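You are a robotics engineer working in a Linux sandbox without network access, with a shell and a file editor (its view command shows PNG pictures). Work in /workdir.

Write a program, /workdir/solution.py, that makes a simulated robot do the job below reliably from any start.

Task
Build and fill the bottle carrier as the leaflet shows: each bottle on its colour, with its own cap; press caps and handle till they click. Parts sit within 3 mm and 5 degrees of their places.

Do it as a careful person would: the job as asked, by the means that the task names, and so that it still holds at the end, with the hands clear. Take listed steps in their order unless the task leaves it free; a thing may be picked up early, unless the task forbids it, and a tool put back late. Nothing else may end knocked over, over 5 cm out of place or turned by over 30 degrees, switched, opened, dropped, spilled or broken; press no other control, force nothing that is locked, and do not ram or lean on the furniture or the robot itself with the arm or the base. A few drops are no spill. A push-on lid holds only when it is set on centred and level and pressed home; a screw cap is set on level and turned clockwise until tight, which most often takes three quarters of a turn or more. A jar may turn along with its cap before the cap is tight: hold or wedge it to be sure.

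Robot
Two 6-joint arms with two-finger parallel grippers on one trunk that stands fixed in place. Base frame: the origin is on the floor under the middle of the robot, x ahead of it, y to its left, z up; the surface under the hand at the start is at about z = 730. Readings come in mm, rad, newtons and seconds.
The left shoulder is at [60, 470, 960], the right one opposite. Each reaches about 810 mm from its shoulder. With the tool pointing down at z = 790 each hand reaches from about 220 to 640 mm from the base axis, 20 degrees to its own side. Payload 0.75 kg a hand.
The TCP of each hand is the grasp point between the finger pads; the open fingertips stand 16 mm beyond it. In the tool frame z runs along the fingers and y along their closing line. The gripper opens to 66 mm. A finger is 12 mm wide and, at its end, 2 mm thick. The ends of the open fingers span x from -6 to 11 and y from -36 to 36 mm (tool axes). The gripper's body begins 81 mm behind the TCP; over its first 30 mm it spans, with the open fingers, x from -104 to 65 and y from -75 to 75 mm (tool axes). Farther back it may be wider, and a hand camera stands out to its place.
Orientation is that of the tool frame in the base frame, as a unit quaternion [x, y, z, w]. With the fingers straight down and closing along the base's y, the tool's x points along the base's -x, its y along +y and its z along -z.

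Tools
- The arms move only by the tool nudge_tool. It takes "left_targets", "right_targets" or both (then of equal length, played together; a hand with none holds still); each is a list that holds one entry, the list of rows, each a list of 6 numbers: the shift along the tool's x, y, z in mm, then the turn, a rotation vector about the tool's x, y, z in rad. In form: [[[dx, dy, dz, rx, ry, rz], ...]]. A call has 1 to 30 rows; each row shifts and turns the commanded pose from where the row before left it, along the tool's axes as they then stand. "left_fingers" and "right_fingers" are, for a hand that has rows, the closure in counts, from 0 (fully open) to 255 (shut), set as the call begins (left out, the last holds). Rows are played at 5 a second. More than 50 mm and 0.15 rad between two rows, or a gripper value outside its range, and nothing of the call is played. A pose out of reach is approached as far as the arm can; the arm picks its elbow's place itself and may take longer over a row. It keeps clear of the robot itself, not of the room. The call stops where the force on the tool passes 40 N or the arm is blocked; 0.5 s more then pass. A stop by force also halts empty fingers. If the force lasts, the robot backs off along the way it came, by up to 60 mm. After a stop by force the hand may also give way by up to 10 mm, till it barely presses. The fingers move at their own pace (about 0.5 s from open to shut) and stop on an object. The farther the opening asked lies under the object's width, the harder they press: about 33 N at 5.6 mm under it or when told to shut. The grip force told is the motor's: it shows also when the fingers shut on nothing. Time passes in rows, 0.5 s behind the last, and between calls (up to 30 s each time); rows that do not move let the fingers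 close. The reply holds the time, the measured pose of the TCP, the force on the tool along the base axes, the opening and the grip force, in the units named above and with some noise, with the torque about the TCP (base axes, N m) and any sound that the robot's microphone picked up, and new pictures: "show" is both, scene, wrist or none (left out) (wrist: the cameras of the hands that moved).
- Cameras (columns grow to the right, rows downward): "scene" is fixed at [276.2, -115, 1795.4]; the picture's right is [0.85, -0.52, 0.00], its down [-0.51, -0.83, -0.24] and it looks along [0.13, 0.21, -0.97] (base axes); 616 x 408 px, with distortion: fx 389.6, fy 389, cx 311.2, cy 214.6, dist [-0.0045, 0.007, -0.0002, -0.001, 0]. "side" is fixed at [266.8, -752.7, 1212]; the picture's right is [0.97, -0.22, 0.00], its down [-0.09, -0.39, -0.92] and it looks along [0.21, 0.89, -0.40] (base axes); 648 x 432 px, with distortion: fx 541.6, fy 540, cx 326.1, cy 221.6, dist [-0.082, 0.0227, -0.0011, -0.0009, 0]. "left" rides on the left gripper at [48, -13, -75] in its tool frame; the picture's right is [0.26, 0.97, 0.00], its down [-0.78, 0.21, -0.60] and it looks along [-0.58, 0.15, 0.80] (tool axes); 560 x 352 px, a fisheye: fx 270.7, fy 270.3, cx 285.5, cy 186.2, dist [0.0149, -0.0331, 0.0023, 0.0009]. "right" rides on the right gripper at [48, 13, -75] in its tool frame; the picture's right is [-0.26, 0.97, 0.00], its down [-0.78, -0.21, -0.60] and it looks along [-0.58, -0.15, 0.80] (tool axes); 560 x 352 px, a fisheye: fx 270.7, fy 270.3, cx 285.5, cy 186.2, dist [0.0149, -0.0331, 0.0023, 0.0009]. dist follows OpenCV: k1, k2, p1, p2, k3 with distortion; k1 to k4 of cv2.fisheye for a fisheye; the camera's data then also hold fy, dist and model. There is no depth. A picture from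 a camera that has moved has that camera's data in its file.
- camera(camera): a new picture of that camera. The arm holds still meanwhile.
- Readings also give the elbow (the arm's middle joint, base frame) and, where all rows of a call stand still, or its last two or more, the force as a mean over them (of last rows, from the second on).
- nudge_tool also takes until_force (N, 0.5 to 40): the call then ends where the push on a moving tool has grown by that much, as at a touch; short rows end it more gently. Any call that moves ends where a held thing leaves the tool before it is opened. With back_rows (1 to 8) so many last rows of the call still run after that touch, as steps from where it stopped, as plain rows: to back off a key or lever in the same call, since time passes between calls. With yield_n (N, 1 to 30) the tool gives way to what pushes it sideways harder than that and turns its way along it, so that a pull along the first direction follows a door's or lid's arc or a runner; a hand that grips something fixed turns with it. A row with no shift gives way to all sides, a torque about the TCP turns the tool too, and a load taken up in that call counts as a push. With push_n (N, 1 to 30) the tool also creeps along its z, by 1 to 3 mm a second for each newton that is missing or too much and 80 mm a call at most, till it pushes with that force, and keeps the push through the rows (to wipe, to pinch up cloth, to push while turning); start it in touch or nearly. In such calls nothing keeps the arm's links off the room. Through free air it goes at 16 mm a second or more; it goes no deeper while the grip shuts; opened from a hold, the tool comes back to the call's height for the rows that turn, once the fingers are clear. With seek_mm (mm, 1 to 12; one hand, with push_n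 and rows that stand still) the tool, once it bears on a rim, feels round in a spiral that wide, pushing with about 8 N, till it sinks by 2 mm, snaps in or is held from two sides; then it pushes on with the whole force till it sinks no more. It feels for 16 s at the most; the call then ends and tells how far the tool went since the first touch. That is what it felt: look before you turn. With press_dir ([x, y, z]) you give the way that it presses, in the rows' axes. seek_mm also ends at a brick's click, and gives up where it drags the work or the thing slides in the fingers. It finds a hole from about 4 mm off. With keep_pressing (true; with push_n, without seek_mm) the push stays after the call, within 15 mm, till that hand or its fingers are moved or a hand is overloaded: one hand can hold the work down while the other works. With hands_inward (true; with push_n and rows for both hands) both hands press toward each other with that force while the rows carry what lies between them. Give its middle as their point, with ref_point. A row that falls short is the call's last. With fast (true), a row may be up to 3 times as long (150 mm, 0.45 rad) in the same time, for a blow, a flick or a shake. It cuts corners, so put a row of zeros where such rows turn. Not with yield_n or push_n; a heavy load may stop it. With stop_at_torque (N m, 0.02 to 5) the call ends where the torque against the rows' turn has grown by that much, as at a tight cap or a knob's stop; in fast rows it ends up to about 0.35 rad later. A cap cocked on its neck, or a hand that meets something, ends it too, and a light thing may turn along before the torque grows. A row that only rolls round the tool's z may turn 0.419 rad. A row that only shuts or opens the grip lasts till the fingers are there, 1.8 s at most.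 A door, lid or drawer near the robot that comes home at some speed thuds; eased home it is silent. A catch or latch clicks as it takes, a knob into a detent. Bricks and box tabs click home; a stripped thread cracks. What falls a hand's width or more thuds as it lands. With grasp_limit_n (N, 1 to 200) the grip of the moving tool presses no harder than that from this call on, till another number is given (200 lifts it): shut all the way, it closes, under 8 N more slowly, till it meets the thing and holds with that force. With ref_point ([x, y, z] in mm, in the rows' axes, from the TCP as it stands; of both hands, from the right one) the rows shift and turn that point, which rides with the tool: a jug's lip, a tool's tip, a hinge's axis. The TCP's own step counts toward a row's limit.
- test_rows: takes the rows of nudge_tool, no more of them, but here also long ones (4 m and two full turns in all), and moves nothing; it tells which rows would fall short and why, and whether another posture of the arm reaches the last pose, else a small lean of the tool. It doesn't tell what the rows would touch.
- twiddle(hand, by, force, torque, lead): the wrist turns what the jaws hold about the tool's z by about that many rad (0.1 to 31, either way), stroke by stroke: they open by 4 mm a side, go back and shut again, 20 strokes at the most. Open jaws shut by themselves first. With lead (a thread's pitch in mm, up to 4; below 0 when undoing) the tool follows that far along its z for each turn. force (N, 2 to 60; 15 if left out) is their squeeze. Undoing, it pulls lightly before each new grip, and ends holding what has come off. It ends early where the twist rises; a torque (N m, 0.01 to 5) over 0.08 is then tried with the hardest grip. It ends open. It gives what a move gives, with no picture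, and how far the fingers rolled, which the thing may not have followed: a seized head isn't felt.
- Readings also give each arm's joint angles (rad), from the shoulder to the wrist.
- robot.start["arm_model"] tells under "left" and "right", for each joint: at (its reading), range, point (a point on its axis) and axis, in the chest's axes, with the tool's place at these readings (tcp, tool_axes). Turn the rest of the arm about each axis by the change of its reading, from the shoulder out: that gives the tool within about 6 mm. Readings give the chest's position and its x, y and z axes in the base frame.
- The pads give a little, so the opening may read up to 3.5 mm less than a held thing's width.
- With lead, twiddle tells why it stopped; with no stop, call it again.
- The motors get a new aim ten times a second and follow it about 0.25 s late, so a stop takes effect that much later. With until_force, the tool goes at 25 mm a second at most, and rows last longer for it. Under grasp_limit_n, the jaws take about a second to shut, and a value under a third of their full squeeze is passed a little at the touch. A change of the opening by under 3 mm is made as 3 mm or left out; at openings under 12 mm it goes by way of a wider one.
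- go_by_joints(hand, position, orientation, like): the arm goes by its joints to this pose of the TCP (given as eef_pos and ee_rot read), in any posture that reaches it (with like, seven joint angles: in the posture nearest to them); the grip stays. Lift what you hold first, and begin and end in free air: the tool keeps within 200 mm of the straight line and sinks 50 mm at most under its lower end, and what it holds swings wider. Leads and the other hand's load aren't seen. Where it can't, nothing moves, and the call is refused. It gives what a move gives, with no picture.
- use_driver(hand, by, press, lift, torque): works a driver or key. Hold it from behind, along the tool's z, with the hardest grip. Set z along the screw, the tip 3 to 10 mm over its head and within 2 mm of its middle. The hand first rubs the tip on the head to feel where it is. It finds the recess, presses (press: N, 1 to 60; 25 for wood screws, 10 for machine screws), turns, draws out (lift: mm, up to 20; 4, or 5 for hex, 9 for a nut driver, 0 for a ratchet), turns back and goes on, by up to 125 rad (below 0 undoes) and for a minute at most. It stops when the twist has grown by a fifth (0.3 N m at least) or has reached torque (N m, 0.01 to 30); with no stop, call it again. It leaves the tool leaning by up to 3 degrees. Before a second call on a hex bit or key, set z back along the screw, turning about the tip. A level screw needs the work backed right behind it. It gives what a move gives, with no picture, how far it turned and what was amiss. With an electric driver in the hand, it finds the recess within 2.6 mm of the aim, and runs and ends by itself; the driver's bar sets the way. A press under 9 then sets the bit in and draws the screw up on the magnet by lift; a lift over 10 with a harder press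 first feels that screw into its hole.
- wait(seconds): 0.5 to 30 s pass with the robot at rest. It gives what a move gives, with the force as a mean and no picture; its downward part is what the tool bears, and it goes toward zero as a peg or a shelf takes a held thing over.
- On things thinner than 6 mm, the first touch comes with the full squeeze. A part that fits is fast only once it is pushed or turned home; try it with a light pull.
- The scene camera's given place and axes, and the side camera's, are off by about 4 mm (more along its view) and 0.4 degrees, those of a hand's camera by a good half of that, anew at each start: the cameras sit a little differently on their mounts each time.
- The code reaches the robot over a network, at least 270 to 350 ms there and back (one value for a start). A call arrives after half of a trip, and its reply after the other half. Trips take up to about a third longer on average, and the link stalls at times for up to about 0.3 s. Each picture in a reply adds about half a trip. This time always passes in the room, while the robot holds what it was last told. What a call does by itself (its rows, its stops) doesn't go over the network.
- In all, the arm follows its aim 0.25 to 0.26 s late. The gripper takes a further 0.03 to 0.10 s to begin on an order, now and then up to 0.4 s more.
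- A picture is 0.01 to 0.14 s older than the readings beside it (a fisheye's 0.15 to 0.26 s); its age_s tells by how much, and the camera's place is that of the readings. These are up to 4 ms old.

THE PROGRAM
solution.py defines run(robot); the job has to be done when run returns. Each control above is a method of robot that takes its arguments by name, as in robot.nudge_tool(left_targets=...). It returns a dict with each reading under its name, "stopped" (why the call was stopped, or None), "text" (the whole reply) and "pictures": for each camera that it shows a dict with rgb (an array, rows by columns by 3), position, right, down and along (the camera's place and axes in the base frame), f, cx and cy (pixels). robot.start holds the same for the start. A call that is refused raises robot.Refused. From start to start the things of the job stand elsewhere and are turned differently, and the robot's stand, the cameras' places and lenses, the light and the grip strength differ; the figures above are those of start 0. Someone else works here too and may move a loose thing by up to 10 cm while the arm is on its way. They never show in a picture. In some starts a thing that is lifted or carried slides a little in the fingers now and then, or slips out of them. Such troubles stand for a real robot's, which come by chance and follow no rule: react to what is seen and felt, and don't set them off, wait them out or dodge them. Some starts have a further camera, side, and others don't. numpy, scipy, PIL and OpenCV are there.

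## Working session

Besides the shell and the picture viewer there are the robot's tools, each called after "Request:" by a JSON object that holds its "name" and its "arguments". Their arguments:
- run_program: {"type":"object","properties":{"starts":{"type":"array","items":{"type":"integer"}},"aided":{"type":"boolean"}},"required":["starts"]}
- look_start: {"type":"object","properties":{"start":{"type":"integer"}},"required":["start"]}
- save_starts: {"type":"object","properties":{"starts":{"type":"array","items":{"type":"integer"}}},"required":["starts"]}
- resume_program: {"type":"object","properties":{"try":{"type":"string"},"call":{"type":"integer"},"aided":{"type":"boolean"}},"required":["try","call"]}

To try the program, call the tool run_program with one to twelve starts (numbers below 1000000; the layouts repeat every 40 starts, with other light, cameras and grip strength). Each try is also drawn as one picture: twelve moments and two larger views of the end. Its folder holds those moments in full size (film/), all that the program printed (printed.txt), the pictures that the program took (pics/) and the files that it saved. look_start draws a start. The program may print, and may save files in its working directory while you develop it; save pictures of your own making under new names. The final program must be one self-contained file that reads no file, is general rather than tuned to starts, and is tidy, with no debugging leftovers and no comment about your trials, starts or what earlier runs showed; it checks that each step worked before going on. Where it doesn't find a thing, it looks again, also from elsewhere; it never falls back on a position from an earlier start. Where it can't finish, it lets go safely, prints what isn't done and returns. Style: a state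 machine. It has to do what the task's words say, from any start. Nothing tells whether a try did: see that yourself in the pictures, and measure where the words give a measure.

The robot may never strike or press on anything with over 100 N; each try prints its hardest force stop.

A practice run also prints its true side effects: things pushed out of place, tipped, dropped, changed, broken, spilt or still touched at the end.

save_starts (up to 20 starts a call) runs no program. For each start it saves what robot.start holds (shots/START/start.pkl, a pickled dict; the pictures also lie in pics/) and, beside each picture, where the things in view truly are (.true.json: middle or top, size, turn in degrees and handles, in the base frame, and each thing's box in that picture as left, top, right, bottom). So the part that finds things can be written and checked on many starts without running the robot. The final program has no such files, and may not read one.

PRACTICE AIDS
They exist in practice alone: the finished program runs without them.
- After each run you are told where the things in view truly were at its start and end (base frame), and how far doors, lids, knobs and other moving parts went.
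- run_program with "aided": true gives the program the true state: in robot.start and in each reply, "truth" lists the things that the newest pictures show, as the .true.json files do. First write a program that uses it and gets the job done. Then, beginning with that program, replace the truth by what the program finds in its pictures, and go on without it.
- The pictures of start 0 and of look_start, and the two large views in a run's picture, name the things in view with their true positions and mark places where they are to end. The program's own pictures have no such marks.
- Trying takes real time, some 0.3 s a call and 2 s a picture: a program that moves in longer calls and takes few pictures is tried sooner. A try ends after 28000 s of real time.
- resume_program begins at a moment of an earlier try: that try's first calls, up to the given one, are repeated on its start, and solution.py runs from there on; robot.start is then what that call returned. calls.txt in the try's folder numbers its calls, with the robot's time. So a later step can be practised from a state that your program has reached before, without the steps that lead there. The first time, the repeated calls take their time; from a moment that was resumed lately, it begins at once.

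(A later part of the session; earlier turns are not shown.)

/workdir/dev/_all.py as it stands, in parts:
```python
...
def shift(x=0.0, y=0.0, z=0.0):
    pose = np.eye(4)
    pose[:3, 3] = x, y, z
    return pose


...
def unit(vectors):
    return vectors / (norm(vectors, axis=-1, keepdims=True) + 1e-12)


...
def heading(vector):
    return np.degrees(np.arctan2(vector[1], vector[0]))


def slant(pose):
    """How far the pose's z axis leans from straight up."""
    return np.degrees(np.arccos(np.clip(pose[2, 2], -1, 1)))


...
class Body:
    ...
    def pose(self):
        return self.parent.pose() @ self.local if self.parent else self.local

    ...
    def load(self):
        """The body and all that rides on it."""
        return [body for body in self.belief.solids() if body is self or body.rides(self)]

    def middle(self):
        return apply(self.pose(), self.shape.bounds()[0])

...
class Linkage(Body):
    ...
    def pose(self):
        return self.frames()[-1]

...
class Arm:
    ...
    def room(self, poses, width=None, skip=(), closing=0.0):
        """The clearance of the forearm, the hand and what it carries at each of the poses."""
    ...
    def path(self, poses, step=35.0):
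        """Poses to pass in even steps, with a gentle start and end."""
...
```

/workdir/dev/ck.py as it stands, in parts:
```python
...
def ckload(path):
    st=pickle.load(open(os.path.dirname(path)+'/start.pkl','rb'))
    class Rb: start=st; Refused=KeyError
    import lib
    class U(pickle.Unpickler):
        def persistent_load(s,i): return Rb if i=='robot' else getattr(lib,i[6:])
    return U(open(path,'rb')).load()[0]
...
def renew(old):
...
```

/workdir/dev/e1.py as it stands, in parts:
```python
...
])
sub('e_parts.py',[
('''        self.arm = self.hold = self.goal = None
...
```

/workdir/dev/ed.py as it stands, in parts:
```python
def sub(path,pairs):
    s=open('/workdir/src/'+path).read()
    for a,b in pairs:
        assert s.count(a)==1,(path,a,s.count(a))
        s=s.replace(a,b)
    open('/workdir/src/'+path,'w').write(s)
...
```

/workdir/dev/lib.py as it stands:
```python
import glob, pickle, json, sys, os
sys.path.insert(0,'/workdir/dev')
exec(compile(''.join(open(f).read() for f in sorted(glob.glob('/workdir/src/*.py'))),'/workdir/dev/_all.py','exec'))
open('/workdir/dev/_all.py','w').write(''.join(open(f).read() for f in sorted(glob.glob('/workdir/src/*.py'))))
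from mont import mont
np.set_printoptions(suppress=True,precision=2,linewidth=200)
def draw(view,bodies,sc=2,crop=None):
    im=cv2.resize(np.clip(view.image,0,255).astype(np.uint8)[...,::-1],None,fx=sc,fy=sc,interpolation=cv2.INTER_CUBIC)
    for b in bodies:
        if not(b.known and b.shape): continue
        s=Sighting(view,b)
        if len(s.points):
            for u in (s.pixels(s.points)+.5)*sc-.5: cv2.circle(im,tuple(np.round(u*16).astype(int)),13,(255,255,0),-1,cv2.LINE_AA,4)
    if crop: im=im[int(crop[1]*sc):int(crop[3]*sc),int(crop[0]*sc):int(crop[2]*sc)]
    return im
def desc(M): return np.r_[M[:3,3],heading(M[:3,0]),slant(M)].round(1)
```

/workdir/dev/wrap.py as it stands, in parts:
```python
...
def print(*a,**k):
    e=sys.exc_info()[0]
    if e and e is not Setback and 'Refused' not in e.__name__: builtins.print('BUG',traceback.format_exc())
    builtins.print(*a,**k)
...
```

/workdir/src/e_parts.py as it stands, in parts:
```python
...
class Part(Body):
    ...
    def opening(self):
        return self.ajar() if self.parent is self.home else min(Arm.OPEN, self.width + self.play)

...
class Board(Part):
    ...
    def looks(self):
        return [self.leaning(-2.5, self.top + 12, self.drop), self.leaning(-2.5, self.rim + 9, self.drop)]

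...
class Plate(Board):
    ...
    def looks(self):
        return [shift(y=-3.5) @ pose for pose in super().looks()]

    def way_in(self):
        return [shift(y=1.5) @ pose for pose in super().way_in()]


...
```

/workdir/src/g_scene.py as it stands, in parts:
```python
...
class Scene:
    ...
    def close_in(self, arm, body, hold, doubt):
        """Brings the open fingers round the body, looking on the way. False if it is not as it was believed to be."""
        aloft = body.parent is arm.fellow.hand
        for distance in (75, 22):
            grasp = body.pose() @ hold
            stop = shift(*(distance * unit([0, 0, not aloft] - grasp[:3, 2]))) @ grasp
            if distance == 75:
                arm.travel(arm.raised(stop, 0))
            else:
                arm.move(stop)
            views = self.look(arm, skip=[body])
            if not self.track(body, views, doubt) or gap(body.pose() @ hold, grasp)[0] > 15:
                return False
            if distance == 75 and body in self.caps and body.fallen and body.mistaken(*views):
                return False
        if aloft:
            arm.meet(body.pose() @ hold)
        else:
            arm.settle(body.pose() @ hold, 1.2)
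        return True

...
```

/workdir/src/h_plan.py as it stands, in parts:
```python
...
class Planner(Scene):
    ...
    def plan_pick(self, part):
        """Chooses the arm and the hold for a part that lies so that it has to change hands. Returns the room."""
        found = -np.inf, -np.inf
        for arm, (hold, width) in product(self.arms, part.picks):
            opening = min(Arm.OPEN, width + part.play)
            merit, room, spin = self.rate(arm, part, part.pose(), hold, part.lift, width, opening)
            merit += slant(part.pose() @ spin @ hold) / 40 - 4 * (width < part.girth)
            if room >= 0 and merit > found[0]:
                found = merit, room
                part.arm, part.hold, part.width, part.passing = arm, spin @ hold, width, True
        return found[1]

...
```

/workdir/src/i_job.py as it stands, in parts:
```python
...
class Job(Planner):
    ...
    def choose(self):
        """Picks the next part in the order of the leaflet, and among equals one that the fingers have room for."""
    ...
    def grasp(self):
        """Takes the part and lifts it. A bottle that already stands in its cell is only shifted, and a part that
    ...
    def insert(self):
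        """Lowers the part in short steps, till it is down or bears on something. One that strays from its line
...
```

```bash
cd /workdir; cat src/c_belief.py
```

```text
# ---------------------------------------------------------------------------------------------------- belief

class Body:
    """A rigid thing, placed relative to its parent. It owns six entries of the belief."""

    def __init__(self, belief, name, shape=None, parent=None, local=None, doubt=None):
        self.belief, self.name, self.shape, self.parent = belief, name, shape, parent
        self.local = local
        self.span = belief.add(self, spread() if doubt is None else doubt)

    @property
    def known(self):
        return self.local is not None and (self.parent is None or self.parent.known)

    def pose(self):
        return self.parent.pose() @ self.local if self.parent else self.local

    @contextmanager
    def ignored(self):
        """Takes the body out of the belief for a while."""
        local, self.local = self.local, None
        try:
            yield
        finally:
            self.local = local

    def rides(self, other):
        return self.parent is not None and (self.parent is other or self.parent.rides(other))

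    def load(self):
        """The body and all that rides on it."""
        return [body for body in self.belief.solids() if body is self or body.rides(self)]

    def middle(self):
        return apply(self.pose(), self.shape.bounds()[0])

    def pieces(self):
        """The bodies whose edges together tell where this one is."""
        return [self]

    def motions(self):
        """The small motion of the body in the base frame for each entry of the belief."""
        out = self.parent.motions() if self.parent else np.zeros((6, len(self.belief.cov)))
        out[:, self.span] += adjoint(self.pose())
        return out

    def corrected(self, step):
        return self.local @ screw(step)

    def loosen(self, doubt, axes=None):
        """Allows that the body has moved a little, along and about the given axes or level ones at its origin."""
        pose = self.pose()
        lever = adjoint(inv(pose) @ (shift(*pose[:3, 3]) if axes is None else axes)) * doubt
        self.belief.cov[self.span, self.span] += lever @ lever.T

    def reset(self, parent, local, doubt):
        """Forgets what was known of the body's place."""
        self.parent, self.local = parent, local
        self.belief.cov[self.span] = self.belief.cov[:, self.span] = 0
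        self.loosen(doubt)

    def attach(self, parent):
        """Leaves the body where it is, to move with another parent from now on."""
        pose, motions = self.pose(), self.motions()
        self.parent, self.local = parent, inv(parent.pose()) @ pose if parent else pose
        change = np.eye(len(self.belief.cov))
        change[self.span] = adjoint(inv(pose)) @ (motions - parent.motions() if parent else motions)
        self.belief.cov = change @ self.belief.cov @ change.T


class View:
    """A picture, made ready for finding edges and colours in it."""

    def __init__(self, picture, camera):
        self.lens, self.camera = picture, camera
        rgb = picture["rgb"].astype(np.float32)
        self.image = cv2.GaussianBlur(rgb * (190 / np.percentile(rgb.max(2), 85)), (0, 0), 0.6)
        self.hsv = cv2.cvtColor(self.image, cv2.COLOR_RGB2HSV)
        dx, dy = cv2.Sobel(self.image, -1, 1, 0) / 8, cv2.Sobel(self.image, -1, 0, 1) / 8
        xx, xy, yy = (dx * dx).sum(2), (dx * dy).sum(2), (dy * dy).sum(2)
        self.grain = np.dstack([xx - yy, 2 * xy]) / (xx + yy + 60)[..., None]
        self.maps = {}

    def project(self, points):
        """Pixels of points given in the camera's own axes."""
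        x, y, z = np.moveaxis(points, -1, 0)
        k = self.lens["dist"]
        if self.lens["model"] == "fisheye":
            radius = np.hypot(x, y) + 1e-9
            angle = np.minimum(np.arctan2(radius, z), 1.45)
            scale = angle * np.polyval([*k[3::-1], 1], angle ** 2) / radius
            u, v = x * scale, y * scale
        else:
            x, y = np.clip([x, y] / np.maximum(z, 1), -1.5, 1.5)
            square = x * x + y * y
            scale = np.polyval([k[4], k[1], k[0], 1], square)
            u = x * scale + 2 * k[2] * x * y + k[3] * (square + 2 * x * x)
            v = y * scale + 2 * k[3] * x * y + k[2] * (square + 2 * y * y)
        return np.stack([self.lens["f"] * u + self.lens["cx"], self.lens["fy"] * v + self.lens["cy"]], -1)

    def pixels(self, points):
        return self.project(apply(inv(self.camera.pose()), points))

    def slopes(self, points):
        """How the points' pixels move with a small motion in the base frame: n x 2 x 6."""
        moved = self.pixels(points[:, None] + np.r_[np.zeros((1, 3)), 0.05 * np.eye(3)])
        slope = (moved[:, 1:] - moved[:, :1]).swapaxes(1, 2) / 0.05
        return np.concatenate([slope, np.cross(points[:, None], slope)], 2)

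    def inside(self, pixels):
        height, width = self.image.shape[:2]
        framed = ((pixels > 3) & (pixels < [width - 4, height - 4])).all(-1)
        if self.lens["model"] == "fisheye":
            framed &= norm(pixels - [self.lens["cx"], self.lens["cy"]], axis=-1) < self.lens["f"]
        return framed

    def colour(self, name):
        """The saturation of the pixels that have this hue."""
        if name not in self.maps:
            hue, width = HUES[name]
            match = np.exp(-0.5 * (wrap(self.hsv[..., 0] - hue) / width) ** 2)
            self.maps[name] = match * self.hsv[..., 1] * np.clip(self.hsv[..., 2] / 25 - 1, 0, 1)
        return self.maps[name]

    def directions(self, blur):
        """Edges as vectors of twice their normal's angle, smeared so wide."""
        if blur not in self.maps:
            self.maps[blur] = smear(self.grain, blur)
        return self.maps[blur]

    def nearest_edges(self, pixels, normals, reach):
        """For each pixel the offset along its normal of the best edge within reach, and that edge's strength."""
        offsets = np.arange(-reach - 1, reach + 1.01, 0.5)
        across = pixels[:, None] + offsets[:, None] * normals[:, None]
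        tangents = normals[:, None, ::-1] * [1, -1]
        profile = sum(sample(self.image, across + side * tangents, cv2.INTER_CUBIC) for side in (-1.5, 0, 1.5)) / 3
        strength = norm(profile[:, 2:] - profile[:, :-2], axis=2)
        before, here, after = strength[:, :-2], strength[:, 1:-1], strength[:, 2:]
        offsets = offsets[2:-2]
        merit = np.where((here >= before) & (here > after), np.sqrt(here) * np.exp(-(offsets / reach) ** 2), 0)
        best = np.arange(len(pixels)), merit.argmax(1)
        fraction = 0.25 * (before - after)[best] / np.minimum((before - 2 * here + after)[best], -1e-6)
        return offsets[best[1]] + np.clip(fraction, -0.5, 0.5), np.where(merit[best] > 0, here[best], 0)


def smear(grain, blur):
    return cv2.GaussianBlur(grain, (0, 0), blur) * np.hypot(1, blur / 1.5)


def sample(image, pixels, method=cv2.INTER_LINEAR):
    if not pixels.size:
        return np.zeros(pixels.shape[:2] + image.shape[2:])
    return cv2.remap(image, pixels.astype(np.float32), None, method)


class Sighting:
    """The edges and colour patches of one body that one view should show."""

    def __init__(self, view, body):
        self.view, self.body = view, body
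        pose, eye = body.pose(), view.camera.pose()[:3, 3]
        points, directions = body.shape.outline(apply(inv(pose), eye))
        shown = body.belief.visible(view, apply(pose, points), body)
        pixels = view.pixels(apply(pose, points))
        tangents = view.pixels(apply(pose, points + directions)) - pixels
        shown &= norm(tangents, axis=1) > 0.3 * view.lens["f"] / norm(apply(pose, points) - eye, axis=1)
        self.points, self.normals = points[shown], unit(tangents[shown])[:, ::-1] * [1, -1]
        self.patches = []
        for colour, points, weight in body.shape.patches:
            shown = body.belief.visible(view, apply(pose, points), body, solid=False)
            if shown.any():
                self.patches.append((colour, points[shown], weight / len(points)))

    def motions(self):
        return self.body.motions() - self.view.camera.motions()

    def pixels(self, points, motions=None):
        """Where the points show, also after each of some small motions."""
        points = apply(self.body.pose(), points)
        pixels = self.view.pixels(points)
        if motions is None:
            return pixels
        return pixels + (motions @ self.view.slopes(points).reshape(-1, 6).T).reshape(len(motions), -1, 2)

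    def merit(self, motions, blur):
        """How well the picture agrees with the body after each of the small motions."""
        x, y = self.normals.T
        found = sample(self.view.directions(blur), self.pixels(self.points, motions))
        total = (found * np.c_[x * x - y * y, 2 * x * y]).sum(2).mean(1)
        for colour, points, weight in self.patches:
            total += weight * sample(self.view.colour(colour), self.pixels(points, motions)).sum(1)
        return total

    def hue(self):
        """How well the picture shows the colour that the body is known by."""
        for colour, points, weight in self.patches:
            if colour == self.body.shape.colour and weight > 0:
                return sample(self.view.colour(colour), self.pixels(points)[None]).mean()
        return 1.0


class Belief:
    """All bodies and the joint covariance of the errors in their poses."""

    def __init__(self):
        self.bodies = []
        self.cov = np.zeros((0, 0))
        self.random = np.random.default_rng(0)

    def add(self, body, doubt):
        span = slice(len(self.cov), len(self.cov) + 6)
        self.bodies.append(body)
        self.cov = np.pad(self.cov, (0, 6))
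        self.cov[span, span] = np.diag(np.square(doubt))
        return span

    def solids(self, skip=()):
        return [body for body in self.bodies if body.shape and body.known and body not in skip]

    def visible(self, view, points, owner, solid=True):
        """Which points of a body the view shows, clear of the outlines of other bodies."""
        shown = view.inside(view.pixels(points))
        eye = view.camera.pose()[:3, 3]
        for body in self.solids(() if solid else (owner,)):
            if shown.any():
                back = inv(body.pose())
                margin = -0.4 if body is owner else 1.2
                shown[shown] = ~body.shape.hides(apply(back, eye), apply(back, points[shown]), margin)
        return shown

    def exposure(self, body, view):
        """The share of the body that is in the picture with nothing else before it."""
        core = 0.7 * body.shape.skin + 0.3 * body.shape.skin.mean(0)
        return self.visible(view, apply(body.pose(), core), body, solid=False).mean()

    def save(self):
        return self.cov.copy(), [(body.parent, body.local) for body in self.bodies]

    def restore(self, saved):
        self.cov = saved[0].copy()
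        for body, (parent, local) in zip(self.bodies, saved[1]):
            body.parent, body.local = parent, local

    def best_of(self, poses, fit):
        """Makes a fit from each of the poses and keeps the one with the most merit, if any has some."""
        before, best = self.save(), (0, None)
        for pose in poses:
            if (merit := fit(pose)) > best[0]:
                best = merit, self.save()
            self.restore(before)
        self.restore(best[1] or before)
        return best[1] is not None

    def correct(self, step):
        for body in self.bodies:
            if body.known:
                body.local = body.corrected(step[body.span])

    def likeliest(self, sightings):
        """Draws errors from the belief and narrows them down to the one that best explains the pictures."""
        motions = np.vstack([sighting.motions() for sighting in sightings])
        scale = np.tile([1, 1, 1, 200, 200, 200], len(sightings))[:, None]
        variances, axes = np.linalg.eigh((scale * motions) @ self.cov @ (scale * motions).T)
        keep = variances > 1e-3
        basis = self.cov @ (scale * motions).T @ axes[:, keep] / np.sqrt(variances[keep])
        draws = self.random.standard_normal((1500, keep.sum()))
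        shares = np.sqrt([len(sighting.points) for sighting in sightings])
        for _ in range(7):
            moves = np.split(draws @ (motions @ basis).T, len(sightings), 1)
            width = max(np.median(norm(s.pixels(s.points[::5], m[:50]).std(0), axis=1))
                        for s, m in zip(sightings, moves))
            blur = 6.0 if width > 16 else 3.5 if width > 7 else 2.0 if width > 3 else 1.0
            merit = np.average([s.merit(m, blur) for s, m in zip(sightings, moves)], 0, shares)
            elite = draws[np.argsort(0.004 * (draws ** 2).sum(1) - merit)[:25]]
            if width < 1.5:
                break
            noise = self.random.standard_normal((500, len(elite))) @ (elite - elite.mean(0)) / len(elite) ** 0.5
            draws = np.r_[elite, elite[self.random.integers(10, size=500)] + 0.6 * noise]
        return basis @ elite[:5].mean(0)

    def observe(self, body, views, least=0.45):
        """Fits the body to the pictures. Returns the share of its edges that matched; a poor fit changes nothing."""
        def sight():
            return [s for s in (Sighting(*pair) for pair in product(views, body.pieces())) if len(s.points) >= 12]

        saved, sightings = self.save(), sight()
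        if not sightings:
            return None
        total = self.likeliest(sightings)
        self.correct(total)
        for reach in (4.0, 3.0, 2.0, 1.5):
            if reach > 2:
                sightings = sight() or sightings
            matches = []
            for s in sightings:
                pixels = s.pixels(s.points)
                offsets, strength = s.view.nearest_edges(pixels, s.normals, reach)
                matches.append((pixels + offsets[:, None] * s.normals, np.clip(strength / 8 - 0.3, 0, 1)))
            for _ in range(2):
                information, pull, hits = 0, 0, []
                for s, (targets, trust) in zip(sightings, matches):
                    points = apply(s.body.pose(), s.points)
                    pixels = s.view.pixels(points)
                    misses = ((targets - pixels) * s.normals).sum(1)
                    rows = (s.view.slopes(points) * s.normals[..., None]).sum(1)
                    noise = 0.4 ** 2 + 0.25 ** 2 * (rows[:, :3] ** 2).sum(1)
                    weights = trust / (1 + (3 * misses / reach) ** 2) / noise * min(1, 40 / len(points))
                    bias = np.c_[0.2 * s.normals, 0.003 * ((pixels - pixels.mean(0)) * s.normals).sum(1)]
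                    terms = np.c_[rows, misses]
                    shared = bias.T * weights @ terms
                    sums = terms.T * weights @ terms - shared.T @ inv(bias.T * weights @ bias + np.eye(3)) @ shared
                    motions = s.motions()
                    information = information + motions.T @ sums[:6, :6] @ motions
                    pull = pull + motions.T @ sums[:6, 6]
                    hits.append((abs(misses) < 0.9) & (trust > 0.15))
                cov = np.linalg.solve(np.eye(len(total)) + self.cov @ information, self.cov)
                step = cov @ (pull + information @ total) - total
                self.correct(step)
                total += step
        self.cov = (cov + cov.T) / 2
        quality = np.concatenate(hits).mean() * min(1, max(s.hue() for s in sightings) / 0.25)
        if quality < least:
            self.restore(saved)
        return quality

    def discover(self, body, view, pose, doubt):
        """Puts the body where a picture roughly shows it, which ties its errors to those of that camera."""
        body.reset(None, pose, spread())
        body.loosen(doubt, shift(*body.middle()))
        rows = view.slopes(apply(pose, body.shape.skin)).reshape(-1, 6) @ (body.motions() - view.camera.motions())
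        information = rows.T @ rows / len(rows) * 6 / 5.0 ** 2
        self.cov = np.linalg.solve(np.eye(len(self.cov)) + self.cov @ information, self.cov)

    def distance(self, points, skip=()):
        """How far each point is from the nearest body."""
        return np.min([body.shape.distance(apply(inv(body.pose()), points)) for body in self.solids(skip)], 0)

    def clearance(self, movers, poses, skip=()):
        """The least distance from the other bodies of shapes that ride on a frame, for each pose of that frame."""
        least = np.full(len(poses), 60.0)
        for shape, offset in movers:
            middle, radius = shape.bounds()
            for body in self.solids(skip):
                relative = inv(body.pose()) @ np.asarray(poses) @ offset
                near = body.shape.distance(relative[:, :3] @ np.r_[middle, 1]) < radius + least
                for i in np.flatnonzero(near):
                    least[i] = min(least[i], body.shape.distance(apply(relative[i], shape.skin)).min(),
                                   shape.distance(apply(inv(relative[i]), body.shape.skin)).min())
        return least
```

```bash
cd /workdir/dev; cat > /tmp/t30.py <<'E'
import sys; sys.path.insert(0,'/workdir/dev')
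from ck import *
np.set_printoptions(suppress=True,precision=1,linewidth=200)
for c in ['0126_grasp','0143_locate','0164_choose','0164_grasp','0177_locate','0188_grasp','0196_grasp']:
    j=ckload(f'/workdir/runs/035_start30/ck/{c}.pkl')
    print(c)
    for b in (j.kit,j.handle,*j.boards):
        print('   ',b.name,None if not b.known else (b.pose()[:3,3],round(heading(b.pose()[:3,0])),round(slant(b.pose()),1)),b.parent and b.parent.name)
    p=j.part
    if 'grasp' in c:
        a=p.arm; g=p.pose()@p.hold
        print('   grasp',g[:3,3],g[:3,2]*10,g[:3,0]*10,p.passing,p.width)
        for d in (75,50,22,10,0):
            stop=shift(*(d*unit([0,0,1]-g[:3,2])))@g
            print('    ',d,a.room([stop],p.opening(),(*p.load(),*a.fellow.limbs)))
E
OMP_NUM_THREADS=1 python /tmp/t30.py
```

```text
0126_grasp
    blue tray (array([ 531.1, -289.9,  730.4]), -91, np.float64(0.0)) None
    handle (array([ 586.5, -290.2,  736.5]), -90, np.float64(1.1)) blue tray
    long divider (array([319. ,  -2.5, 737.3]), -90, np.float64(2.0)) carrier
    short divider (array([ 476.2, -244. ,  736.5]), -91, np.float64(0.3)) blue tray
    short divider (array([ 421.4, -243.6,  736.5]), -90, np.float64(0.2)) blue tray
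    name plate (array([ 446.4, -367.1,  736.4]), -90, np.float64(2.1)) blue tray
   grasp [ 476.2 -219.3  791.4] [  0.  -0. -10.] [ -0.1 -10.    0. ] False 5.0
     75 [45.6]
     50 [29.3]
     22 [22.7]
     10 [22.6]
     0 [18.2]
0143_locate
    blue tray (array([ 531.1, -290. ,  730.3]), -91, np.float64(0.0)) None
    handle (array([ 586.7, -290.4,  736.5]), -90, np.float64(1.1)) blue tray
    long divider (array([319. ,  -2.4, 737.3]), -90, np.float64(2.0)) carrier
    short divider None None
    short divider (array([ 421.4, -243.7,  736.4]), -90, np.float64(0.2)) blue tray
    name plate (array([ 446.4, -367.1,  736.4]), -90, np.float64(2.1)) blue tray
0164_choose
    blue tray (array([ 530.7, -290.4,  730.3]), -91, np.float64(0.0)) None
    handle (array([ 586.4, -290.7,  736.4]), -91, np.float64(1.3)) blue tray
    long divider (array([319.3,  -2.7, 737.1]), -90, np.float64(1.7)) carrier
    short divider (array([ 480.8, -289.6,  756.1]), 76, np.float64(98.0)) None
    short divider (array([ 421.2, -244.4,  736.4]), -91, np.float64(0.2)) blue tray
    name plate (array([ 445.9, -367.5,  736.4]), -90, np.float64(1.6)) blue tray
0164_grasp
    blue tray (array([ 530.7, -290.4,  730.3]), -91, np.float64(0.0)) None
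    handle (array([ 586.4, -290.7,  736.4]), -91, np.float64(1.3)) blue tray
    long divider (array([319.3,  -2.7, 737.1]), -90, np.float64(1.7)) carrier
    short divider (array([ 480.8, -289.6,  756.1]), 76, np.float64(98.0)) None
    short divider (array([ 421.2, -244.4,  736.4]), -91, np.float64(0.2)) blue tray
    name plate (array([ 445.9, -367.5,  736.4]), -90, np.float64(1.6)) blue tray
   grasp [ 506.  -320.6  771.1] [-1.   1.6 -9.8] [-2.8 -9.5 -1.2] True 60
     75 [4.]
     50 [-7.5]
     22 [-5.]
     10 [5.6]
     0 [8.9]
0177_locate
    blue tray (array([ 530.4, -290.5,  730.3]), -91, np.float64(0.0)) None
    handle (array([ 586.1, -290.8,  736.4]), -91, np.float64(1.4)) blue tray
    long divider (array([319.2,  -2.8, 737.1]), -90, np.float64(1.7)) carrier
    short divider (array([ 480.2, -288.7,  757.4]), 77, np.float64(99.8)) None
    short divider (array([ 420.9, -244.4,  736.4]), -91, np.float64(0.2)) blue tray
    name plate (array([ 445.6, -367.5,  736.4]), -90, np.float64(1.6)) blue tray
0188_grasp
    blue tray (array([ 530.6, -290.7,  730.3]), -91, np.float64(0.0)) None
    handle (array([ 595.4, -291.1,  736.4]), -88, np.float64(1.6)) blue tray
    long divider (array([319.4,  -3.1, 737.1]), -90, np.float64(1.7)) carrier
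    short divider (array([ 485.1, -288.5,  755.2]), 80, np.float64(97.6)) None
    short divider (array([ 425.4, -249.3,  736.4]), -89, np.float64(0.2)) blue tray
    name plate (array([ 453.1, -372. ,  736.3]), -89, np.float64(0.8)) blue tray
   grasp [ 512.9 -313.6  768.4] [-1.5 -1.  -9.8] [-1.7 -9.8  1.3] True 60
     75 [1.8]
     50 [-11.]
     22 [-2.9]
     10 [8.5]
     0 [11.5]
0196_grasp
    blue tray (array([ 530.6, -290.9,  730.3]), -91, np.float64(0.0)) None
    handle (array([ 601.8, -291.5,  736.4]), -88, np.float64(1.6)) blue tray
    long divider (array([319.4,  -3.2, 737.1]), -90, np.float64(1.7)) carrier
    short divider (array([ 494.7, -290.5,  755.3]), 82, np.float64(97.1)) None
    short divider (array([ 431.6, -252.3,  736.4]), -88, np.float64(0.2)) blue tray
    name plate (array([ 458.3, -373.6,  736.3]), -87, np.float64(0.8)) blue tray
   grasp [ 523.  -314.9  768.9] [-1.4 -1.1 -9.8] [-1.5 -9.8  1.3] True 60
     75 [0.1]
     50 [-11.5]
     22 [-4.2]
     10 [6.6]
     0 [10.6]
```

```bash
cd /workdir; cat src/a_geometry.py; cat dev/ed.py; cat dev/fake.py | head -60
```

```text
"""Builds and fills the bottle carrier with two arms.

The arms' readings are a few degrees off, so one Kalman filter holds the joint offsets, the camera mounts and the
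poses of all things, and every picture refines it by fitting the things' edges. A state machine draws the carrier to
where both arms reach it and then takes the parts through the leaflet's steps, checking each before it goes on.
Lengths are in mm, angles in degrees unless they are joint angles, and poses are 4 x 4 matrices.
"""
import re
from contextlib import contextmanager
from functools import lru_cache
from itertools import pairwise, product

import cv2
import numpy as np
from scipy.spatial import ConvexHull
from scipy.spatial.transform import Rotation

TABLE = 730.0
FINGERTIPS = np.array([2.5, 0.0, 16.9])  # the middle of the fingertips in the tool frame
COLOURS = ("red", "orange", "yellow", "green", "blue", "purple")
HUES = {"red": (0, 10), "orange": (26, 9), "yellow": (54, 10), "green": (138, 28), "blue": (216, 14),
        "purple": (265, 16), "wood": (31, 12)}  # middle and width
inv = np.linalg.inv
norm = np.linalg.norm


# ---------------------------------------------------------------------------------------------------- poses

def shift(x=0.0, y=0.0, z=0.0):
    pose = np.eye(4)
    pose[:3, 3] = x, y, z
    return pose


def turn(axis, degrees):
    i, j = {"x": (1, 2), "y": (2, 0), "z": (0, 1)}[axis]
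    pose = np.eye(4)
    pose[i, i] = pose[j, j] = np.cos(np.radians(degrees))
    pose[j, i] = np.sin(np.radians(degrees))
    pose[i, j] = -pose[j, i]
    return pose


def screw(step):
    """The pose of a shift and a rotation vector."""
    pose = shift(*step[:3])
    pose[:3, :3] = cv2.Rodrigues(np.array(step[3:], float))[0]
    return pose


def unscrew(pose):
    return np.r_[pose[:3, 3], Rotation.from_matrix(pose[:3, :3]).as_rotvec()]


def apply(pose, points):
    return np.asarray(points, float) @ pose[:3, :3].T + pose[:3, 3]


def adjoint(pose):
    """Takes a small motion in the pose's own axes to the same motion in its parent's."""
    out = np.zeros((6, 6))
    out[:3, :3] = out[3:, 3:] = pose[:3, :3]
    out[:3, 3:] = np.cross(pose[:3, 3], pose[:3, :3].T).T
    return out


def unit(vectors):
    return vectors / (norm(vectors, axis=-1, keepdims=True) + 1e-12)


def wrap(degrees):
    return (degrees + 180) % 360 - 180


def heading(vector):
    return np.degrees(np.arctan2(vector[1], vector[0]))


def slant(pose):
    """How far the pose's z axis leans from straight up."""
    return np.degrees(np.arccos(np.clip(pose[2, 2], -1, 1)))


def gap(a, b):
    """The distance and the angle between two poses."""
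    step = unscrew(inv(a) @ b)
    return norm(step[:3]), np.degrees(norm(step[3:]))


def between(a, b, step):
    """Poses on the straight way from a to b."""
    distance, angle = gap(a, b)
    count = int(max(distance / step, angle / min(7.5, step / 2))) + 1
    return [a @ screw(unscrew(inv(a) @ b) * (i + 1) / count) for i in range(count)]


def spread(xy=0.0, z=0.0, tilt=0.0, yaw=0.0):
    return np.array([xy, xy, z, *np.radians([tilt, tilt, yaw])])


def pointing(point, yaw, tilt=0.0):
    """The tool at a point with its fingers down, leaning so that they point towards the heading yaw."""
    return shift(*point) @ turn("z", yaw) @ turn("y", 180 - tilt)


def fingertips(point, yaw, tilt=0.0, beyond=0.0):
    """Like pointing, with the middle of the fingertips at the point or so far beyond it."""
    return pointing(point, yaw, tilt) @ shift(z=beyond) @ shift(*-FINGERTIPS)


def upright(pose, height):
    """The pose stood upright at a height."""
    return shift(*pose[:2, 3], height) @ turn("z", heading(pose[:3, 0]))
def sub(path,pairs):
    s=open('/workdir/src/'+path).read()
    for a,b in pairs:
        assert s.count(a)==1,(path,a,s.count(a))
        s=s.replace(a,b)
    open('/workdir/src/'+path,'w').write(s)
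def method(path,name,text,cls=None):
    """replace a method (up to the next def/class at the same or lower depth)"""
    import re
    s=open('/workdir/src/'+path).read(); o=s.index('class '+cls) if cls else 0
    a=s.index('    def '+name+'(',o); m=re.compile(r'\n(    def |    @|    # -|\nclass |\ndef )').search(s,a+5)
    b=m.start()+1 if m else len(s)
    tail='' if not m or not text else '\n' if not m[1].startswith('\n') else '\n'
    s=s[:a]+(text.strip('\n')+'\n' if text else '')+tail+s[b:]
    open('/workdir/src/'+path,'w').write(s)
"""Offline smoke test: kinematic robot with perfect truth, no pictures."""
from lib import *
import time
from geo import truth
def make(s):
    st=pickle.load(open(f'/workdir/shots/{s}/start.pkl','rb'))
    class Rb:
        start=st; Refused=KeyError
    job=Job(Rb); t=truth(s); g=lambda n:[x for x in t if n in x['name']]
    c=g('base')[0]; job.carrier.local=shift(*c['centre'][:2],730)@turn('z',c['yaw'])@shift(0,4.5)
    L=g('long')[0]; job.kit.local=shift(*L['centre'][:2],730)@turn('z',L['yaw'])
    for p,xy in zip((*job.boards,job.handle),((0,0),(-45,-55),(-45,-110),(78,-85),(0,54.5))): p.parent=job.kit; p.local=shift(*xy,6)
    for b,cp,col in zip(job.bottles,job.caps,COLOURS):
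        b.local=shift(*g(col+' juice bottle')[0]['centre'][:2],736); x=g(col+' juice cap')
        cp.local=shift(*x[0]['centre'][:2],x[0]['centre'][2]-8) if x else shift(330,260,730)
    d=job.bottles[1].local[:3,3]-job.bottles[3].local[:3,3]; job.tray.local=job.bottles[5].local@turn('z',heading(d)-90)@shift(-93,0,-6)
    for a in job.arms:
        def drive(*poses,a=a,step=8,push=0):
            for p in a.path([a.aim,*poses],step):
                if not np.isfinite(a.strain(p)) and job.state!='wake': job.warn.append((job.state,job.part and job.part.name,a.name,np.degrees(a.joints(p)).round().tolist())); break
            a.linkage.angles=a.joints(poses[-1]); a.aim=poses[-1]; a.force=0; job.hear('snap' if push>=12 else ''); job.n+=1
        def fingers(w,a=a):
            a.width=w if w else (job.part.width if job.part else WALL); a.hand.shape=gripper_shape(a.width); a.opening=w
        a.drive=drive; a.fingers=fingers; a.anchor=lambda:None; a.view=lambda a=a:a.eye
    job.belief.observe=lambda *a,**k:1.; job.take_stock=lambda v:None; job.search=lambda *a:True; job.warn=[]; job.n=0
    return job
if __name__=='__main__':
  for s in eval(sys.argv[1]):
    job=make(s); t=time.time(); out=[]; so=sys.stdout
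    while job.state:
        st=job.state
        if st=='check': job.part.local=job.part.goal.copy()
        job.step()
        if st=='draw': out.append(str(desc(job.carrier.pose())[[0,1,3]].round()))
        if st=='choose' and job.state=='grasp': out.append(f"{job.part.name[:2]}{job.part.arm.name[0].upper()}{180-slant(job.part.hold):.0f}/{job.plan_grasp(job.part):.0f}")
    print(s,f'{time.time()-t:.0f}s',' '.join(out),job.warn[:3])
```

```bash
cd /workdir; cat src/b_shapes.py
```

```text
# ---------------------------------------------------------------------------------------------------- shapes

def circle(centre, radius, count):
    angles = (np.arange(count) + 0.5) * 2 * np.pi / count
    return np.asarray(centre, float) + radius * np.c_[np.cos(angles), np.sin(angles), 0 * angles]


def along(a, b, step, trim=1.5):
    """Points on a line, as fractions of it."""
    length = norm(np.subtract(b, a))
    count = max(2, round(length / step))
    trim = min(trim / length, 0.25)
    return trim + (np.arange(count)[:, None] + 0.5) / count * (1 - 2 * trim)


class Shape:
    """What a thing shows in a picture (edges, outlines of round parts, colours) and the convex solids it fills."""

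    def __init__(self, colour=None):
        self.colour = colour
        self.edges = np.zeros((0, 9))
        self.prints = np.zeros((0, 9))
        self.tubes = np.zeros((0, 8))
        self.planes = np.zeros((0, 4))
        self.starts = []
        self.skin = np.zeros((0, 3))
        self.patches = []

    def line(self, a, b, step=5.0):
        run = np.subtract(b, a, dtype=float)
        points = a + along(a, b, step) * run
        self.edges = np.r_[self.edges, np.c_[points, np.tile(unit(run), (len(points), 1)), 0 * points]]

    def loop(self, corners, step=5.0):
        for a, b in zip(corners, np.roll(corners, 1, 0)):
            self.line(a, b, step)

    def ring(self, centre, radius, count=24, rounded=False):
        """A circular edge. A rounded one shows only where it is the outline."""
        points = circle(centre, radius, count)
        outward = (points - centre) / radius
        self.edges = np.r_[self.edges, np.c_[points, np.cross([0, 0, 1], outward), rounded * outward]]

    def dot(self, centre, radius):
        """A circle printed on a face that looks along y. It does not show from the side."""
        outward = circle((0, 0, 0), 1, 20)[:, [0, 2, 1]]
        facing = np.tile((0, np.sign(centre[1]), 0), (len(outward), 1))
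        self.prints = np.r_[self.prints, np.c_[centre + radius * outward, np.cross(facing, outward), facing]]

    def tube(self, a, b, radius_a, radius_b, step=5.0):
        run = np.subtract(b, a, dtype=float)
        t = along(a, b, step, 0.5)
        rows = np.c_[a + t * run, np.tile(unit(run), (len(t), 1)), radius_a + t * (radius_b - radius_a),
                     0 * t + (radius_b - radius_a) / norm(run)]
        self.tubes = np.r_[self.tubes, rows]

    def solid(self, corners):
        corners = np.asarray(corners, float)
        hull = ConvexHull(corners)
        self.starts.append(len(self.planes))
        self.planes = np.r_[self.planes, np.unique(hull.equations.round(4), axis=0)]
        pairs = {tuple(sorted(pair)) for face in hull.simplices for pair in zip(face, np.roll(face, 1))}
        skin = [corners]
        for a, b in corners[np.array(sorted(pairs))]:
            skin.append(np.linspace(a, b, min(int(norm(b - a) / 14), 20) + 2)[1:-1])
        skin = np.vstack(skin)
        self.skin = np.r_[self.skin, skin[np.unique(np.round(skin / 4), axis=0, return_index=True)[1]]]

    def box(self, low, high):
        self.solid(list(product(*zip(low, high))))

    def barrel(self, x, y, profile):
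        self.solid(np.vstack([circle((x, y, z), radius, 12) for z, radius in profile]))

    def patch(self, colour, points, weight):
        """Points that show the colour, or with a negative weight points that should not."""
        self.patches.append((colour, np.asarray(points, float), weight))

    def sketch(self, eyes, count):
        """About so many points on the edges, hidden or not, and their directions, for each of many eyes."""
        stride = max(1, (len(self.edges) + 2 * len(self.tubes)) // count)
        edges, tubes = self.edges[::stride, :6].astype(np.float32), self.tubes[::stride].astype(np.float32)
        sideways = unit(np.cross(tubes[:, 3:6], eyes[:, None] - tubes[:, :3]))
        flanks = np.concatenate([tubes[:, 6:7] * sideways, tubes[:, 7:] * sideways], 2)
        rows = [np.broadcast_to(edges, (len(eyes), *edges.shape)), tubes[:, :6] + flanks, tubes[:, :6] - flanks]
        return np.split(np.concatenate(rows, 1), 2, 2)

    def outline(self, eye):
        """Points on the edges as seen from the eye, and the edges' directions there."""
        centre, axis, radius, slope = self.tubes[:, :3], self.tubes[:, 3:6], self.tubes[:, 6:7], self.tubes[:, 7:]
        rise = ((eye - centre) * axis).sum(1, keepdims=True)
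        toward = eye - centre - rise * axis
        cosine = (radius + slope * rise) / (norm(toward, axis=1, keepdims=True) + 1e-9)
        seen = abs(cosine[:, 0]) < 0.9
        sideways = np.cross(axis, unit(toward)) * np.sqrt(np.maximum(1 - cosine ** 2, 0))
        sights = eye - self.edges[:, :3]
        edges = self.edges[(sights * self.edges[:, 6:]).sum(1) * sights[:, 2] <= 0]
        prints = self.prints[(unit(eye - self.prints[:, :3]) * self.prints[:, 6:]).sum(1) > 0.4]
        points, directions = [edges[:, :3], prints[:, :3]], [edges[:, 3:6], prints[:, 3:6]]
        for side in (-1, 1):
            outward = cosine * unit(toward) + side * sideways
            points.append((centre + radius * outward)[seen])
            directions.append(unit(axis + slope * outward)[seen])
        return np.vstack(points), np.vstack(directions)

    def hides(self, eye, points, margin):
        """Which points lie behind the solids, grown by the margin."""
        at_eye = self.planes[:, :3] @ eye + self.planes[:, 3] - margin
        change = (points - eye) @ self.planes[:, :3].T + 1e-9
        crossing = -at_eye / change
        enter = np.maximum.reduceat(np.where(change < 0, crossing, 0), self.starts, axis=1)
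        leave = np.minimum.reduceat(np.where(change > 0, crossing, 1), self.starts, axis=1)
        return ((enter < np.minimum(leave, 1)) & (enter > 0)).any(1)

    def bounds(self):
        middle = (self.skin.min(0) + self.skin.max(0)) / 2
        return middle, norm(self.skin - middle, axis=1).max()

    def distance(self, points):
        """A lower bound of each point's distance from the solids."""
        heights = points @ self.planes[:, :3].T + self.planes[:, 3]
        return np.maximum.reduceat(heights, self.starts, axis=-1).min(-1)


def rectangle(x, y, z):
    return np.array([(x[0], y[0], z), (x[1], y[0], z), (x[1], y[1], z), (x[0], y[1], z)], float)


def field(x, y, z, count):
    return [(a, b, z) for a in np.linspace(*x, count[0]) for b in np.linspace(*y, count[1])]


FLOOR, WALL_TOP, WALL_X, WALL_Y, WALL = 7.2, 49.7, 94.0, 64.0, 7.6
DOTS = {colour: (64.0 * (i % 3 - 1), 33.0 if i < 3 else -33.0) for i, colour in enumerate(COLOURS)}
GROOVES, SOCKET_X = (-32, 32), 110.5


def carrier_shape():
    """The origin is under the middle of the dots, x is the long way and the plate's holder is at -y."""
    shape = Shape()
    x, y = WALL_X + WALL, WALL_Y + WALL
    for z in (FLOOR, WALL_TOP):
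        shape.loop(rectangle((-WALL_X, WALL_X), (-WALL_Y, WALL_Y), z), 6)
    for z in (0, WALL_TOP):
        shape.loop(rectangle((-x, x), (-y, y), z), 6)
    for corner in rectangle((-x, x), (-y, y), 0):
        shape.line(corner, corner + [0, 0, WALL_TOP])
    for colour, dot in DOTS.items():
        shape.ring((*dot, FLOOR), 16.9)
        shape.patch(colour, circle((*dot, FLOOR), 9, 5), 1 / 6)
        shape.patch(colour, circle((*dot, FLOOR), 25, 6), -1 / 9)
    shape.patch("wood", field((-32, 32), (-33, 33), FLOOR, (2, 3)), 0.2)
    shape.box((-x, -y, 0), (x, y, FLOOR))
    shape.box((-28, -81, 7), (28, -y, 37))
    for side in (-1, 1):
        shape.box((-x, side * WALL_Y, 0), (x, side * y, WALL_TOP))
        shape.box((side * WALL_X, -y, 0), (side * x, y, WALL_TOP))
        shape.ring((side * SOCKET_X, 0, 50), 9, 16)
        shape.barrel(side * SOCKET_X, 0, [(15, 9), (50, 9)])
    return shape


def board_shape(length, thickness, height, slots=(), slot_span=(0, 0)):
    """The origin is the middle of the lower edge."""
    shape = Shape()
    x, y = (-length / 2, length / 2), (-thickness / 2, thickness / 2)
    for z in (0, height):
        shape.loop(rectangle(x, y, z), 4)
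    for corner in rectangle(x, y, 0):
        shape.line(corner, corner + [0, 0, height], 3)
    for slot in slots:
        shape.edges = shape.edges[(abs(shape.edges[:, 0] - slot) > 7) | (abs(shape.edges[:, 2] - slot_span[0]) > 30)]
        for side, face in product((-3, 3), y):
            shape.line((slot + side, face, slot_span[0]), (slot + side, face, slot_span[1]), 4)
    shape.box((x[0], y[0], 0), (x[1], y[1], height))
    return shape


def plate_shape():
    """Both faces show a dot below the name."""
    shape = board_shape(50, 4, 58)
    for face in (-2, 2):
        shape.dot((0, face, 22.2), 8.4)
    shape.patch("orange", circle((0, 22.2, 0), 4, 4)[:, [0, 2, 1]], 0.6)
    shape.patch("orange", circle((0, 22.2, 0), 17, 6)[:, [0, 2, 1]], -0.6)
    return shape


BOTTLE = ((0, 25.0), (78, 25.05), (83, 24.0), (88, 21.4), (96, 16.4))
NECK_RADIUS, BOTTLE_TOP = 13.5, 106.0


def bottle_shape(colour):
    shape = Shape(colour)
    for (low, low_radius), (high, high_radius) in pairwise(BOTTLE):
        shape.tube((0, 0, low), (0, 0, high), low_radius, high_radius, 4)
    shape.tube((0, 0, 97), (0, 0, BOTTLE_TOP - 2), NECK_RADIUS, NECK_RADIUS, 2.5)
    shape.ring((0, 0, 0), 25, 32)
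    shape.ring((0, 0, BOTTLE[-1][0]), BOTTLE[-1][1], 16)
    shape.ring((0, 0, BOTTLE_TOP), 12.4, 24, rounded=True)
    shape.ring((0, 0, BOTTLE_TOP), 11, 28)
    shape.barrel(0, 0, BOTTLE)
    shape.barrel(0, 0, [(95, NECK_RADIUS), (BOTTLE_TOP - 2, NECK_RADIUS), (BOTTLE_TOP - 0.2, 12.4)])
    inside = [circle((0, 0, z), radius, 6) for z, radius in ((25, 18), (50, 18), (78, 18), (98, 10))]
    shape.patch(colour, np.vstack(inside), 1)
    shape.patch(colour, np.r_[circle((0, 0, 115), 45, 8), circle((0, 0, -5), 45, 8)], -0.8)
    return shape


CAP_RADIUS, CAP_TOP = 17.3, 15.5


def cap_shape(colour):
    shape = Shape(colour)
    shape.ring((0, 0, CAP_TOP - 0.1), 16.7, 40, rounded=True)
    shape.ring((0, 0, 0), CAP_RADIUS - 0.2, 32)
    shape.tube((0, 0, 0), (0, 0, CAP_TOP - 1), CAP_RADIUS, CAP_RADIUS, 3)
    shape.barrel(0, 0, [(0, CAP_RADIUS), (CAP_TOP - 2, CAP_RADIUS), (CAP_TOP - 0.1, 16.7)])
    shape.patch(colour, np.r_[circle((0, 0, CAP_TOP), 12, 8), circle((0, 0, 5), 12, 8)], 1)
    shape.patch(colour, circle((0, 0, 8), 30, 12), -1)
    return shape


HANDLE_HEIGHT = 148.0


def handle_shape():
    """The origin is midway between the ends of the legs."""
    shape = Shape()
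    rod, bend, grip = 3.7, 27.0, 9.4
    arc = np.radians(np.linspace(0, 90, 5))
    for side in (-1, 1):
        knee = np.c_[side * (SOCKET_X - bend + bend * np.cos(arc)), 0 * arc, HANDLE_HEIGHT - bend + bend * np.sin(arc)]
        for a, b in pairwise([(side * SOCKET_X, 0, 0), *knee, (side * 50, 0, HANDLE_HEIGHT)]):
            shape.tube(a, b, rod, rod)
            shape.solid([np.add(end, corner) for end in (a, b) for corner in np.r_[np.eye(3), -np.eye(3)] * rod])
    shape.tube((-46, 0, HANDLE_HEIGHT), (46, 0, HANDLE_HEIGHT), grip, grip, 4)
    shape.solid([(x, u, HANDLE_HEIGHT + v) for x in (-50, 50) for u, v, _ in circle((0, 0, 0), grip, 8)])
    shape.patch("wood", field((-40, 40), (0, 0), HANDLE_HEIGHT, (7, 1)), 0.3)
    return shape


TRAY_FLOOR, TRAY_RIM = 6.0, 13.8
KIT_CLIPS = (0, 0), (-45, -55), (-45, -110), (78, -85), (0, 54.5)  # for the dividers, the plate and the handle


def tray_shape(x, y, colour=None):
    shape = Shape(colour)
    shape.loop(rectangle(x, y, TRAY_RIM), 6)
    corner_gap = norm(shape.edges[:, None, :3] - rectangle(x, y, TRAY_RIM), axis=2).min(1)
    shape.edges = shape.edges[corner_gap > 12]
    shape.box((x[0] + 3, y[0] + 3, 0), (x[1] - 3, y[1] - 3, TRAY_FLOOR - 2.5))
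    for end, inward in ((0, 4), (1, -4)):
        shape.box((x[end], y[0], 4), (x[end] + inward, y[1], TRAY_RIM))
        shape.box((x[0], y[end], 4), (x[1], y[end] + inward, TRAY_RIM))
    return shape


def kit_shape():
    """The blue tray. The origin is under the middle of the long divider."""
    shape = tray_shape((-128.5, 128.5), (-144, 82.5), "blue")
    shape.patch("blue", field((-115, 115), (-132, 70), TRAY_FLOOR, (7, 7)), 1)
    shape.patch("blue", np.r_[field((-145, 145), (-135, 75), TRAY_FLOOR, (2, 6)),
                              field((-120, 120), (-160, 100), TRAY_FLOOR, (6, 2))], -1)
    for side in (-1, 1):
        shape.barrel(side * SOCKET_X, 54.5, [(5, 9), (31, 9)])
    return shape


def room_shape():
    """The table, the robot's own stand and the leaflet that leans beyond the work."""
    shape = Shape()
    shape.box((-500, -1000, TABLE - 300), (1000, 1000, TABLE - 2.5))
    shape.box((-500, -700, TABLE - 1), (178, 700, 833))
    shape.solid([(x, y, z) for y in (-700, 700) for x, z in ((712, TABLE), (1000, TABLE), (860, TABLE + 300))])
    shape.skin = shape.skin[:1]
    return shape


@lru_cache(maxsize=None)
def gripper_shape(width, closing=0.0):
    """The hand in the tool frame, with the finger edges that its own camera sees. The fingers fill all that they
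    pass in closing by so much."""
    shape = Shape()
    for side in (-1, 1):
        def finger(x, y, z):
            return x, side * (width / 2 + y), z
        shape.line(finger(-2.6, 0.15, 15), finger(-19.6, 4.95, -31), 3)
        shape.line(finger(7.8, 3.75, 15), finger(14, 17.25, -16), 3)
        shape.line(finger(-1.6, 0.15, 16.9), finger(6.8, 0.15, 16.9), 1.5)
        shape.tube(finger(19.25, 17, -48.15), finger(19.25, 25, -48.15), 7.4, 7.4, 2)
        sections = ((16.9, -2, 7.4, 0, 2.5), (-33, -20.4, 17.3, 5.2, 24.5), (-72, -30, 17, 7, 27))
        shape.solid([finger(x, y, z) for z, x0, x1, y0, y1 in sections
                     for x, y in product((x0, x1), (y0 - closing / 2, y1))])
        shape.solid([finger(19.25 + u, y, -48.15 + v) for u, v, _ in circle((0, 0, 0), 7.4, 8) for y in (6, 27)])
    shape.box((-22, -76, -97), (22, 76, -72))
    shape.box((-118, -26, -136), (-40, 26, -92))
    shape.box((-40, -35, -215), (35, 35, -97))
    shape.box((22, -24, -90), (63, 24, -68))
    return shape
```

```bash
cd /workdir; cp -r src src_035; cat > /tmp/e.py <<'E'
import sys; sys.path.insert(0,'/workdir/dev')
from ed import *
sub('e_parts.py',[('''        return [shift(y=-3.5) @ pose for pose in super().looks()]

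    def way_in(self):
        return [shift(y=1.5) @ pose for pose in super().way_in()]
''','''        return [shift(y=-3.5 * self.goal[1, 1]) @ pose for pose in super().looks()]

    def way_in(self):
        return [shift(y=1.5 * self.goal[1, 1]) @ pose for pose in super().way_in()]
''')])
sub('a_geometry.py',[('''def upright(pose, height):''','''def short_of(grasp, distance, aloft=False):
    """The tool so far back on its way to a grasp: from behind the fingers and, unless in the air, from above."""
    return shift(*(distance * unit([0, 0, not aloft] - grasp[:3, 2]))) @ grasp


def upright(pose, height):''')])
sub('g_scene.py',[('''            stop = shift(*(distance * unit([0, 0, not aloft] - grasp[:3, 2]))) @ grasp
''','''            stop = short_of(grasp, distance, aloft)
''')])
sub('h_plan.py',[('''            merit += slant(part.pose() @ spin @ hold) / 40 - 4 * (width < part.girth)
            if room >= 0 and merit > found[0]:
                found = merit, room
                part.arm, part.hold, part.width, part.passing = arm, spin @ hold, width, True
''','''            grasp = part.pose() @ spin @ hold
            merit += slant(grasp) / 40 - 4 * (width < part.girth)
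            if room >= 0 and merit > found[0]:
                way = [short_of(grasp, distance) for distance in (20, 40, 60, 75)]
                if arm.room(way, opening, (*part.load(), *arm.fellow.limbs)).min() >= 0:
                    found = merit, room
                    part.arm, part.hold, part.width, part.passing = arm, spin @ hold, width, True
''')])
E
python /tmp/e.py; cat > /tmp/t30.py <<'E'
import sys; sys.path.insert(0,'/workdir/dev')
from ck import *
import glob
np.set_printoptions(suppress=True,precision=1,linewidth=200)
for c in ['035_start30/ck/0164_choose','035_start22/ck/0101_choose','035_start24/ck/0092_choose','035_start29/ck/0226_choose']:
    f=f'/workdir/runs/{c}.pkl'
    if not os.path.exists(f):
        f=sorted(glob.glob(os.path.dirname(f)+'/*choose.pkl'))[-1]
    j=renew(ckload(f))
    p=[p for p in j.parts if p.fallen and not p.done][0]
    print(f,p.name,p.pose()[:3,3],p.middle(),heading(p.pose()[:3,0]),slant(p.pose()))
    print('  kit',j.kit.pose()[:3,3],'handle',j.handle.pose()[:3,3])
    r=j.plan_pick(p); print('  pick',r)
    if r>=0:
        g=p.pose()@p.hold; print('   grasp',p.arm.name,g[:3,3],g[:3,2]*10,g[:3,0]*10,p.passing,p.width)
E
OMP_NUM_THREADS=1 python /tmp/t30.py
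```

```text
/workdir/runs/035_start30/ck/0164_choose.pkl short divider [ 480.8 -289.6  756.1] [ 509.5 -297.4  751.9] 75.9293134868801 98.01028235357931
  kit [ 530.7 -290.4  730.3] handle [ 586.4 -290.7  736.4]
  pick 8.262313431971819
   grasp right [ 504.9 -325.1  771.9] [-0.3  4.  -9.2] [-2.9 -8.8 -3.7] True 60
/workdir/runs/035_start22/ck/0137_choose.pkl long divider [ 538.7 -137.2  744.3] [ 567.9 -130.4  744. ] 103.27287137459255 90.5747449721931
  kit [ 583.5 -279.5  730.2] handle [ 638.6 -278.8  736. ]
  pick -inf
/workdir/runs/035_start24/ck/0128_choose.pkl long divider [ 577.  -179.5  736.5] [ 555.7 -178.   757.6] -93.72548839092657 45.17572270528366
  kit [ 586.6 -195.3  730.4] handle [ 641.5 -198.8  736.4]
  pick -inf
/workdir/runs/035_start29/ck/0226_choose.pkl name plate [434.  -78.6 751.4] [437.4 -49.8 751.7] 70.85645477107475 89.53537937973307
  kit [ 576.9 -284.6  730.1] handle [ 631.8 -286.9  736.5]
  pick 12.990052307766632
   grasp right [435.9 -62.3 757.5] [  0.    0.1 -10. ] [-1.2 -9.9 -0.1] True 4.0
```

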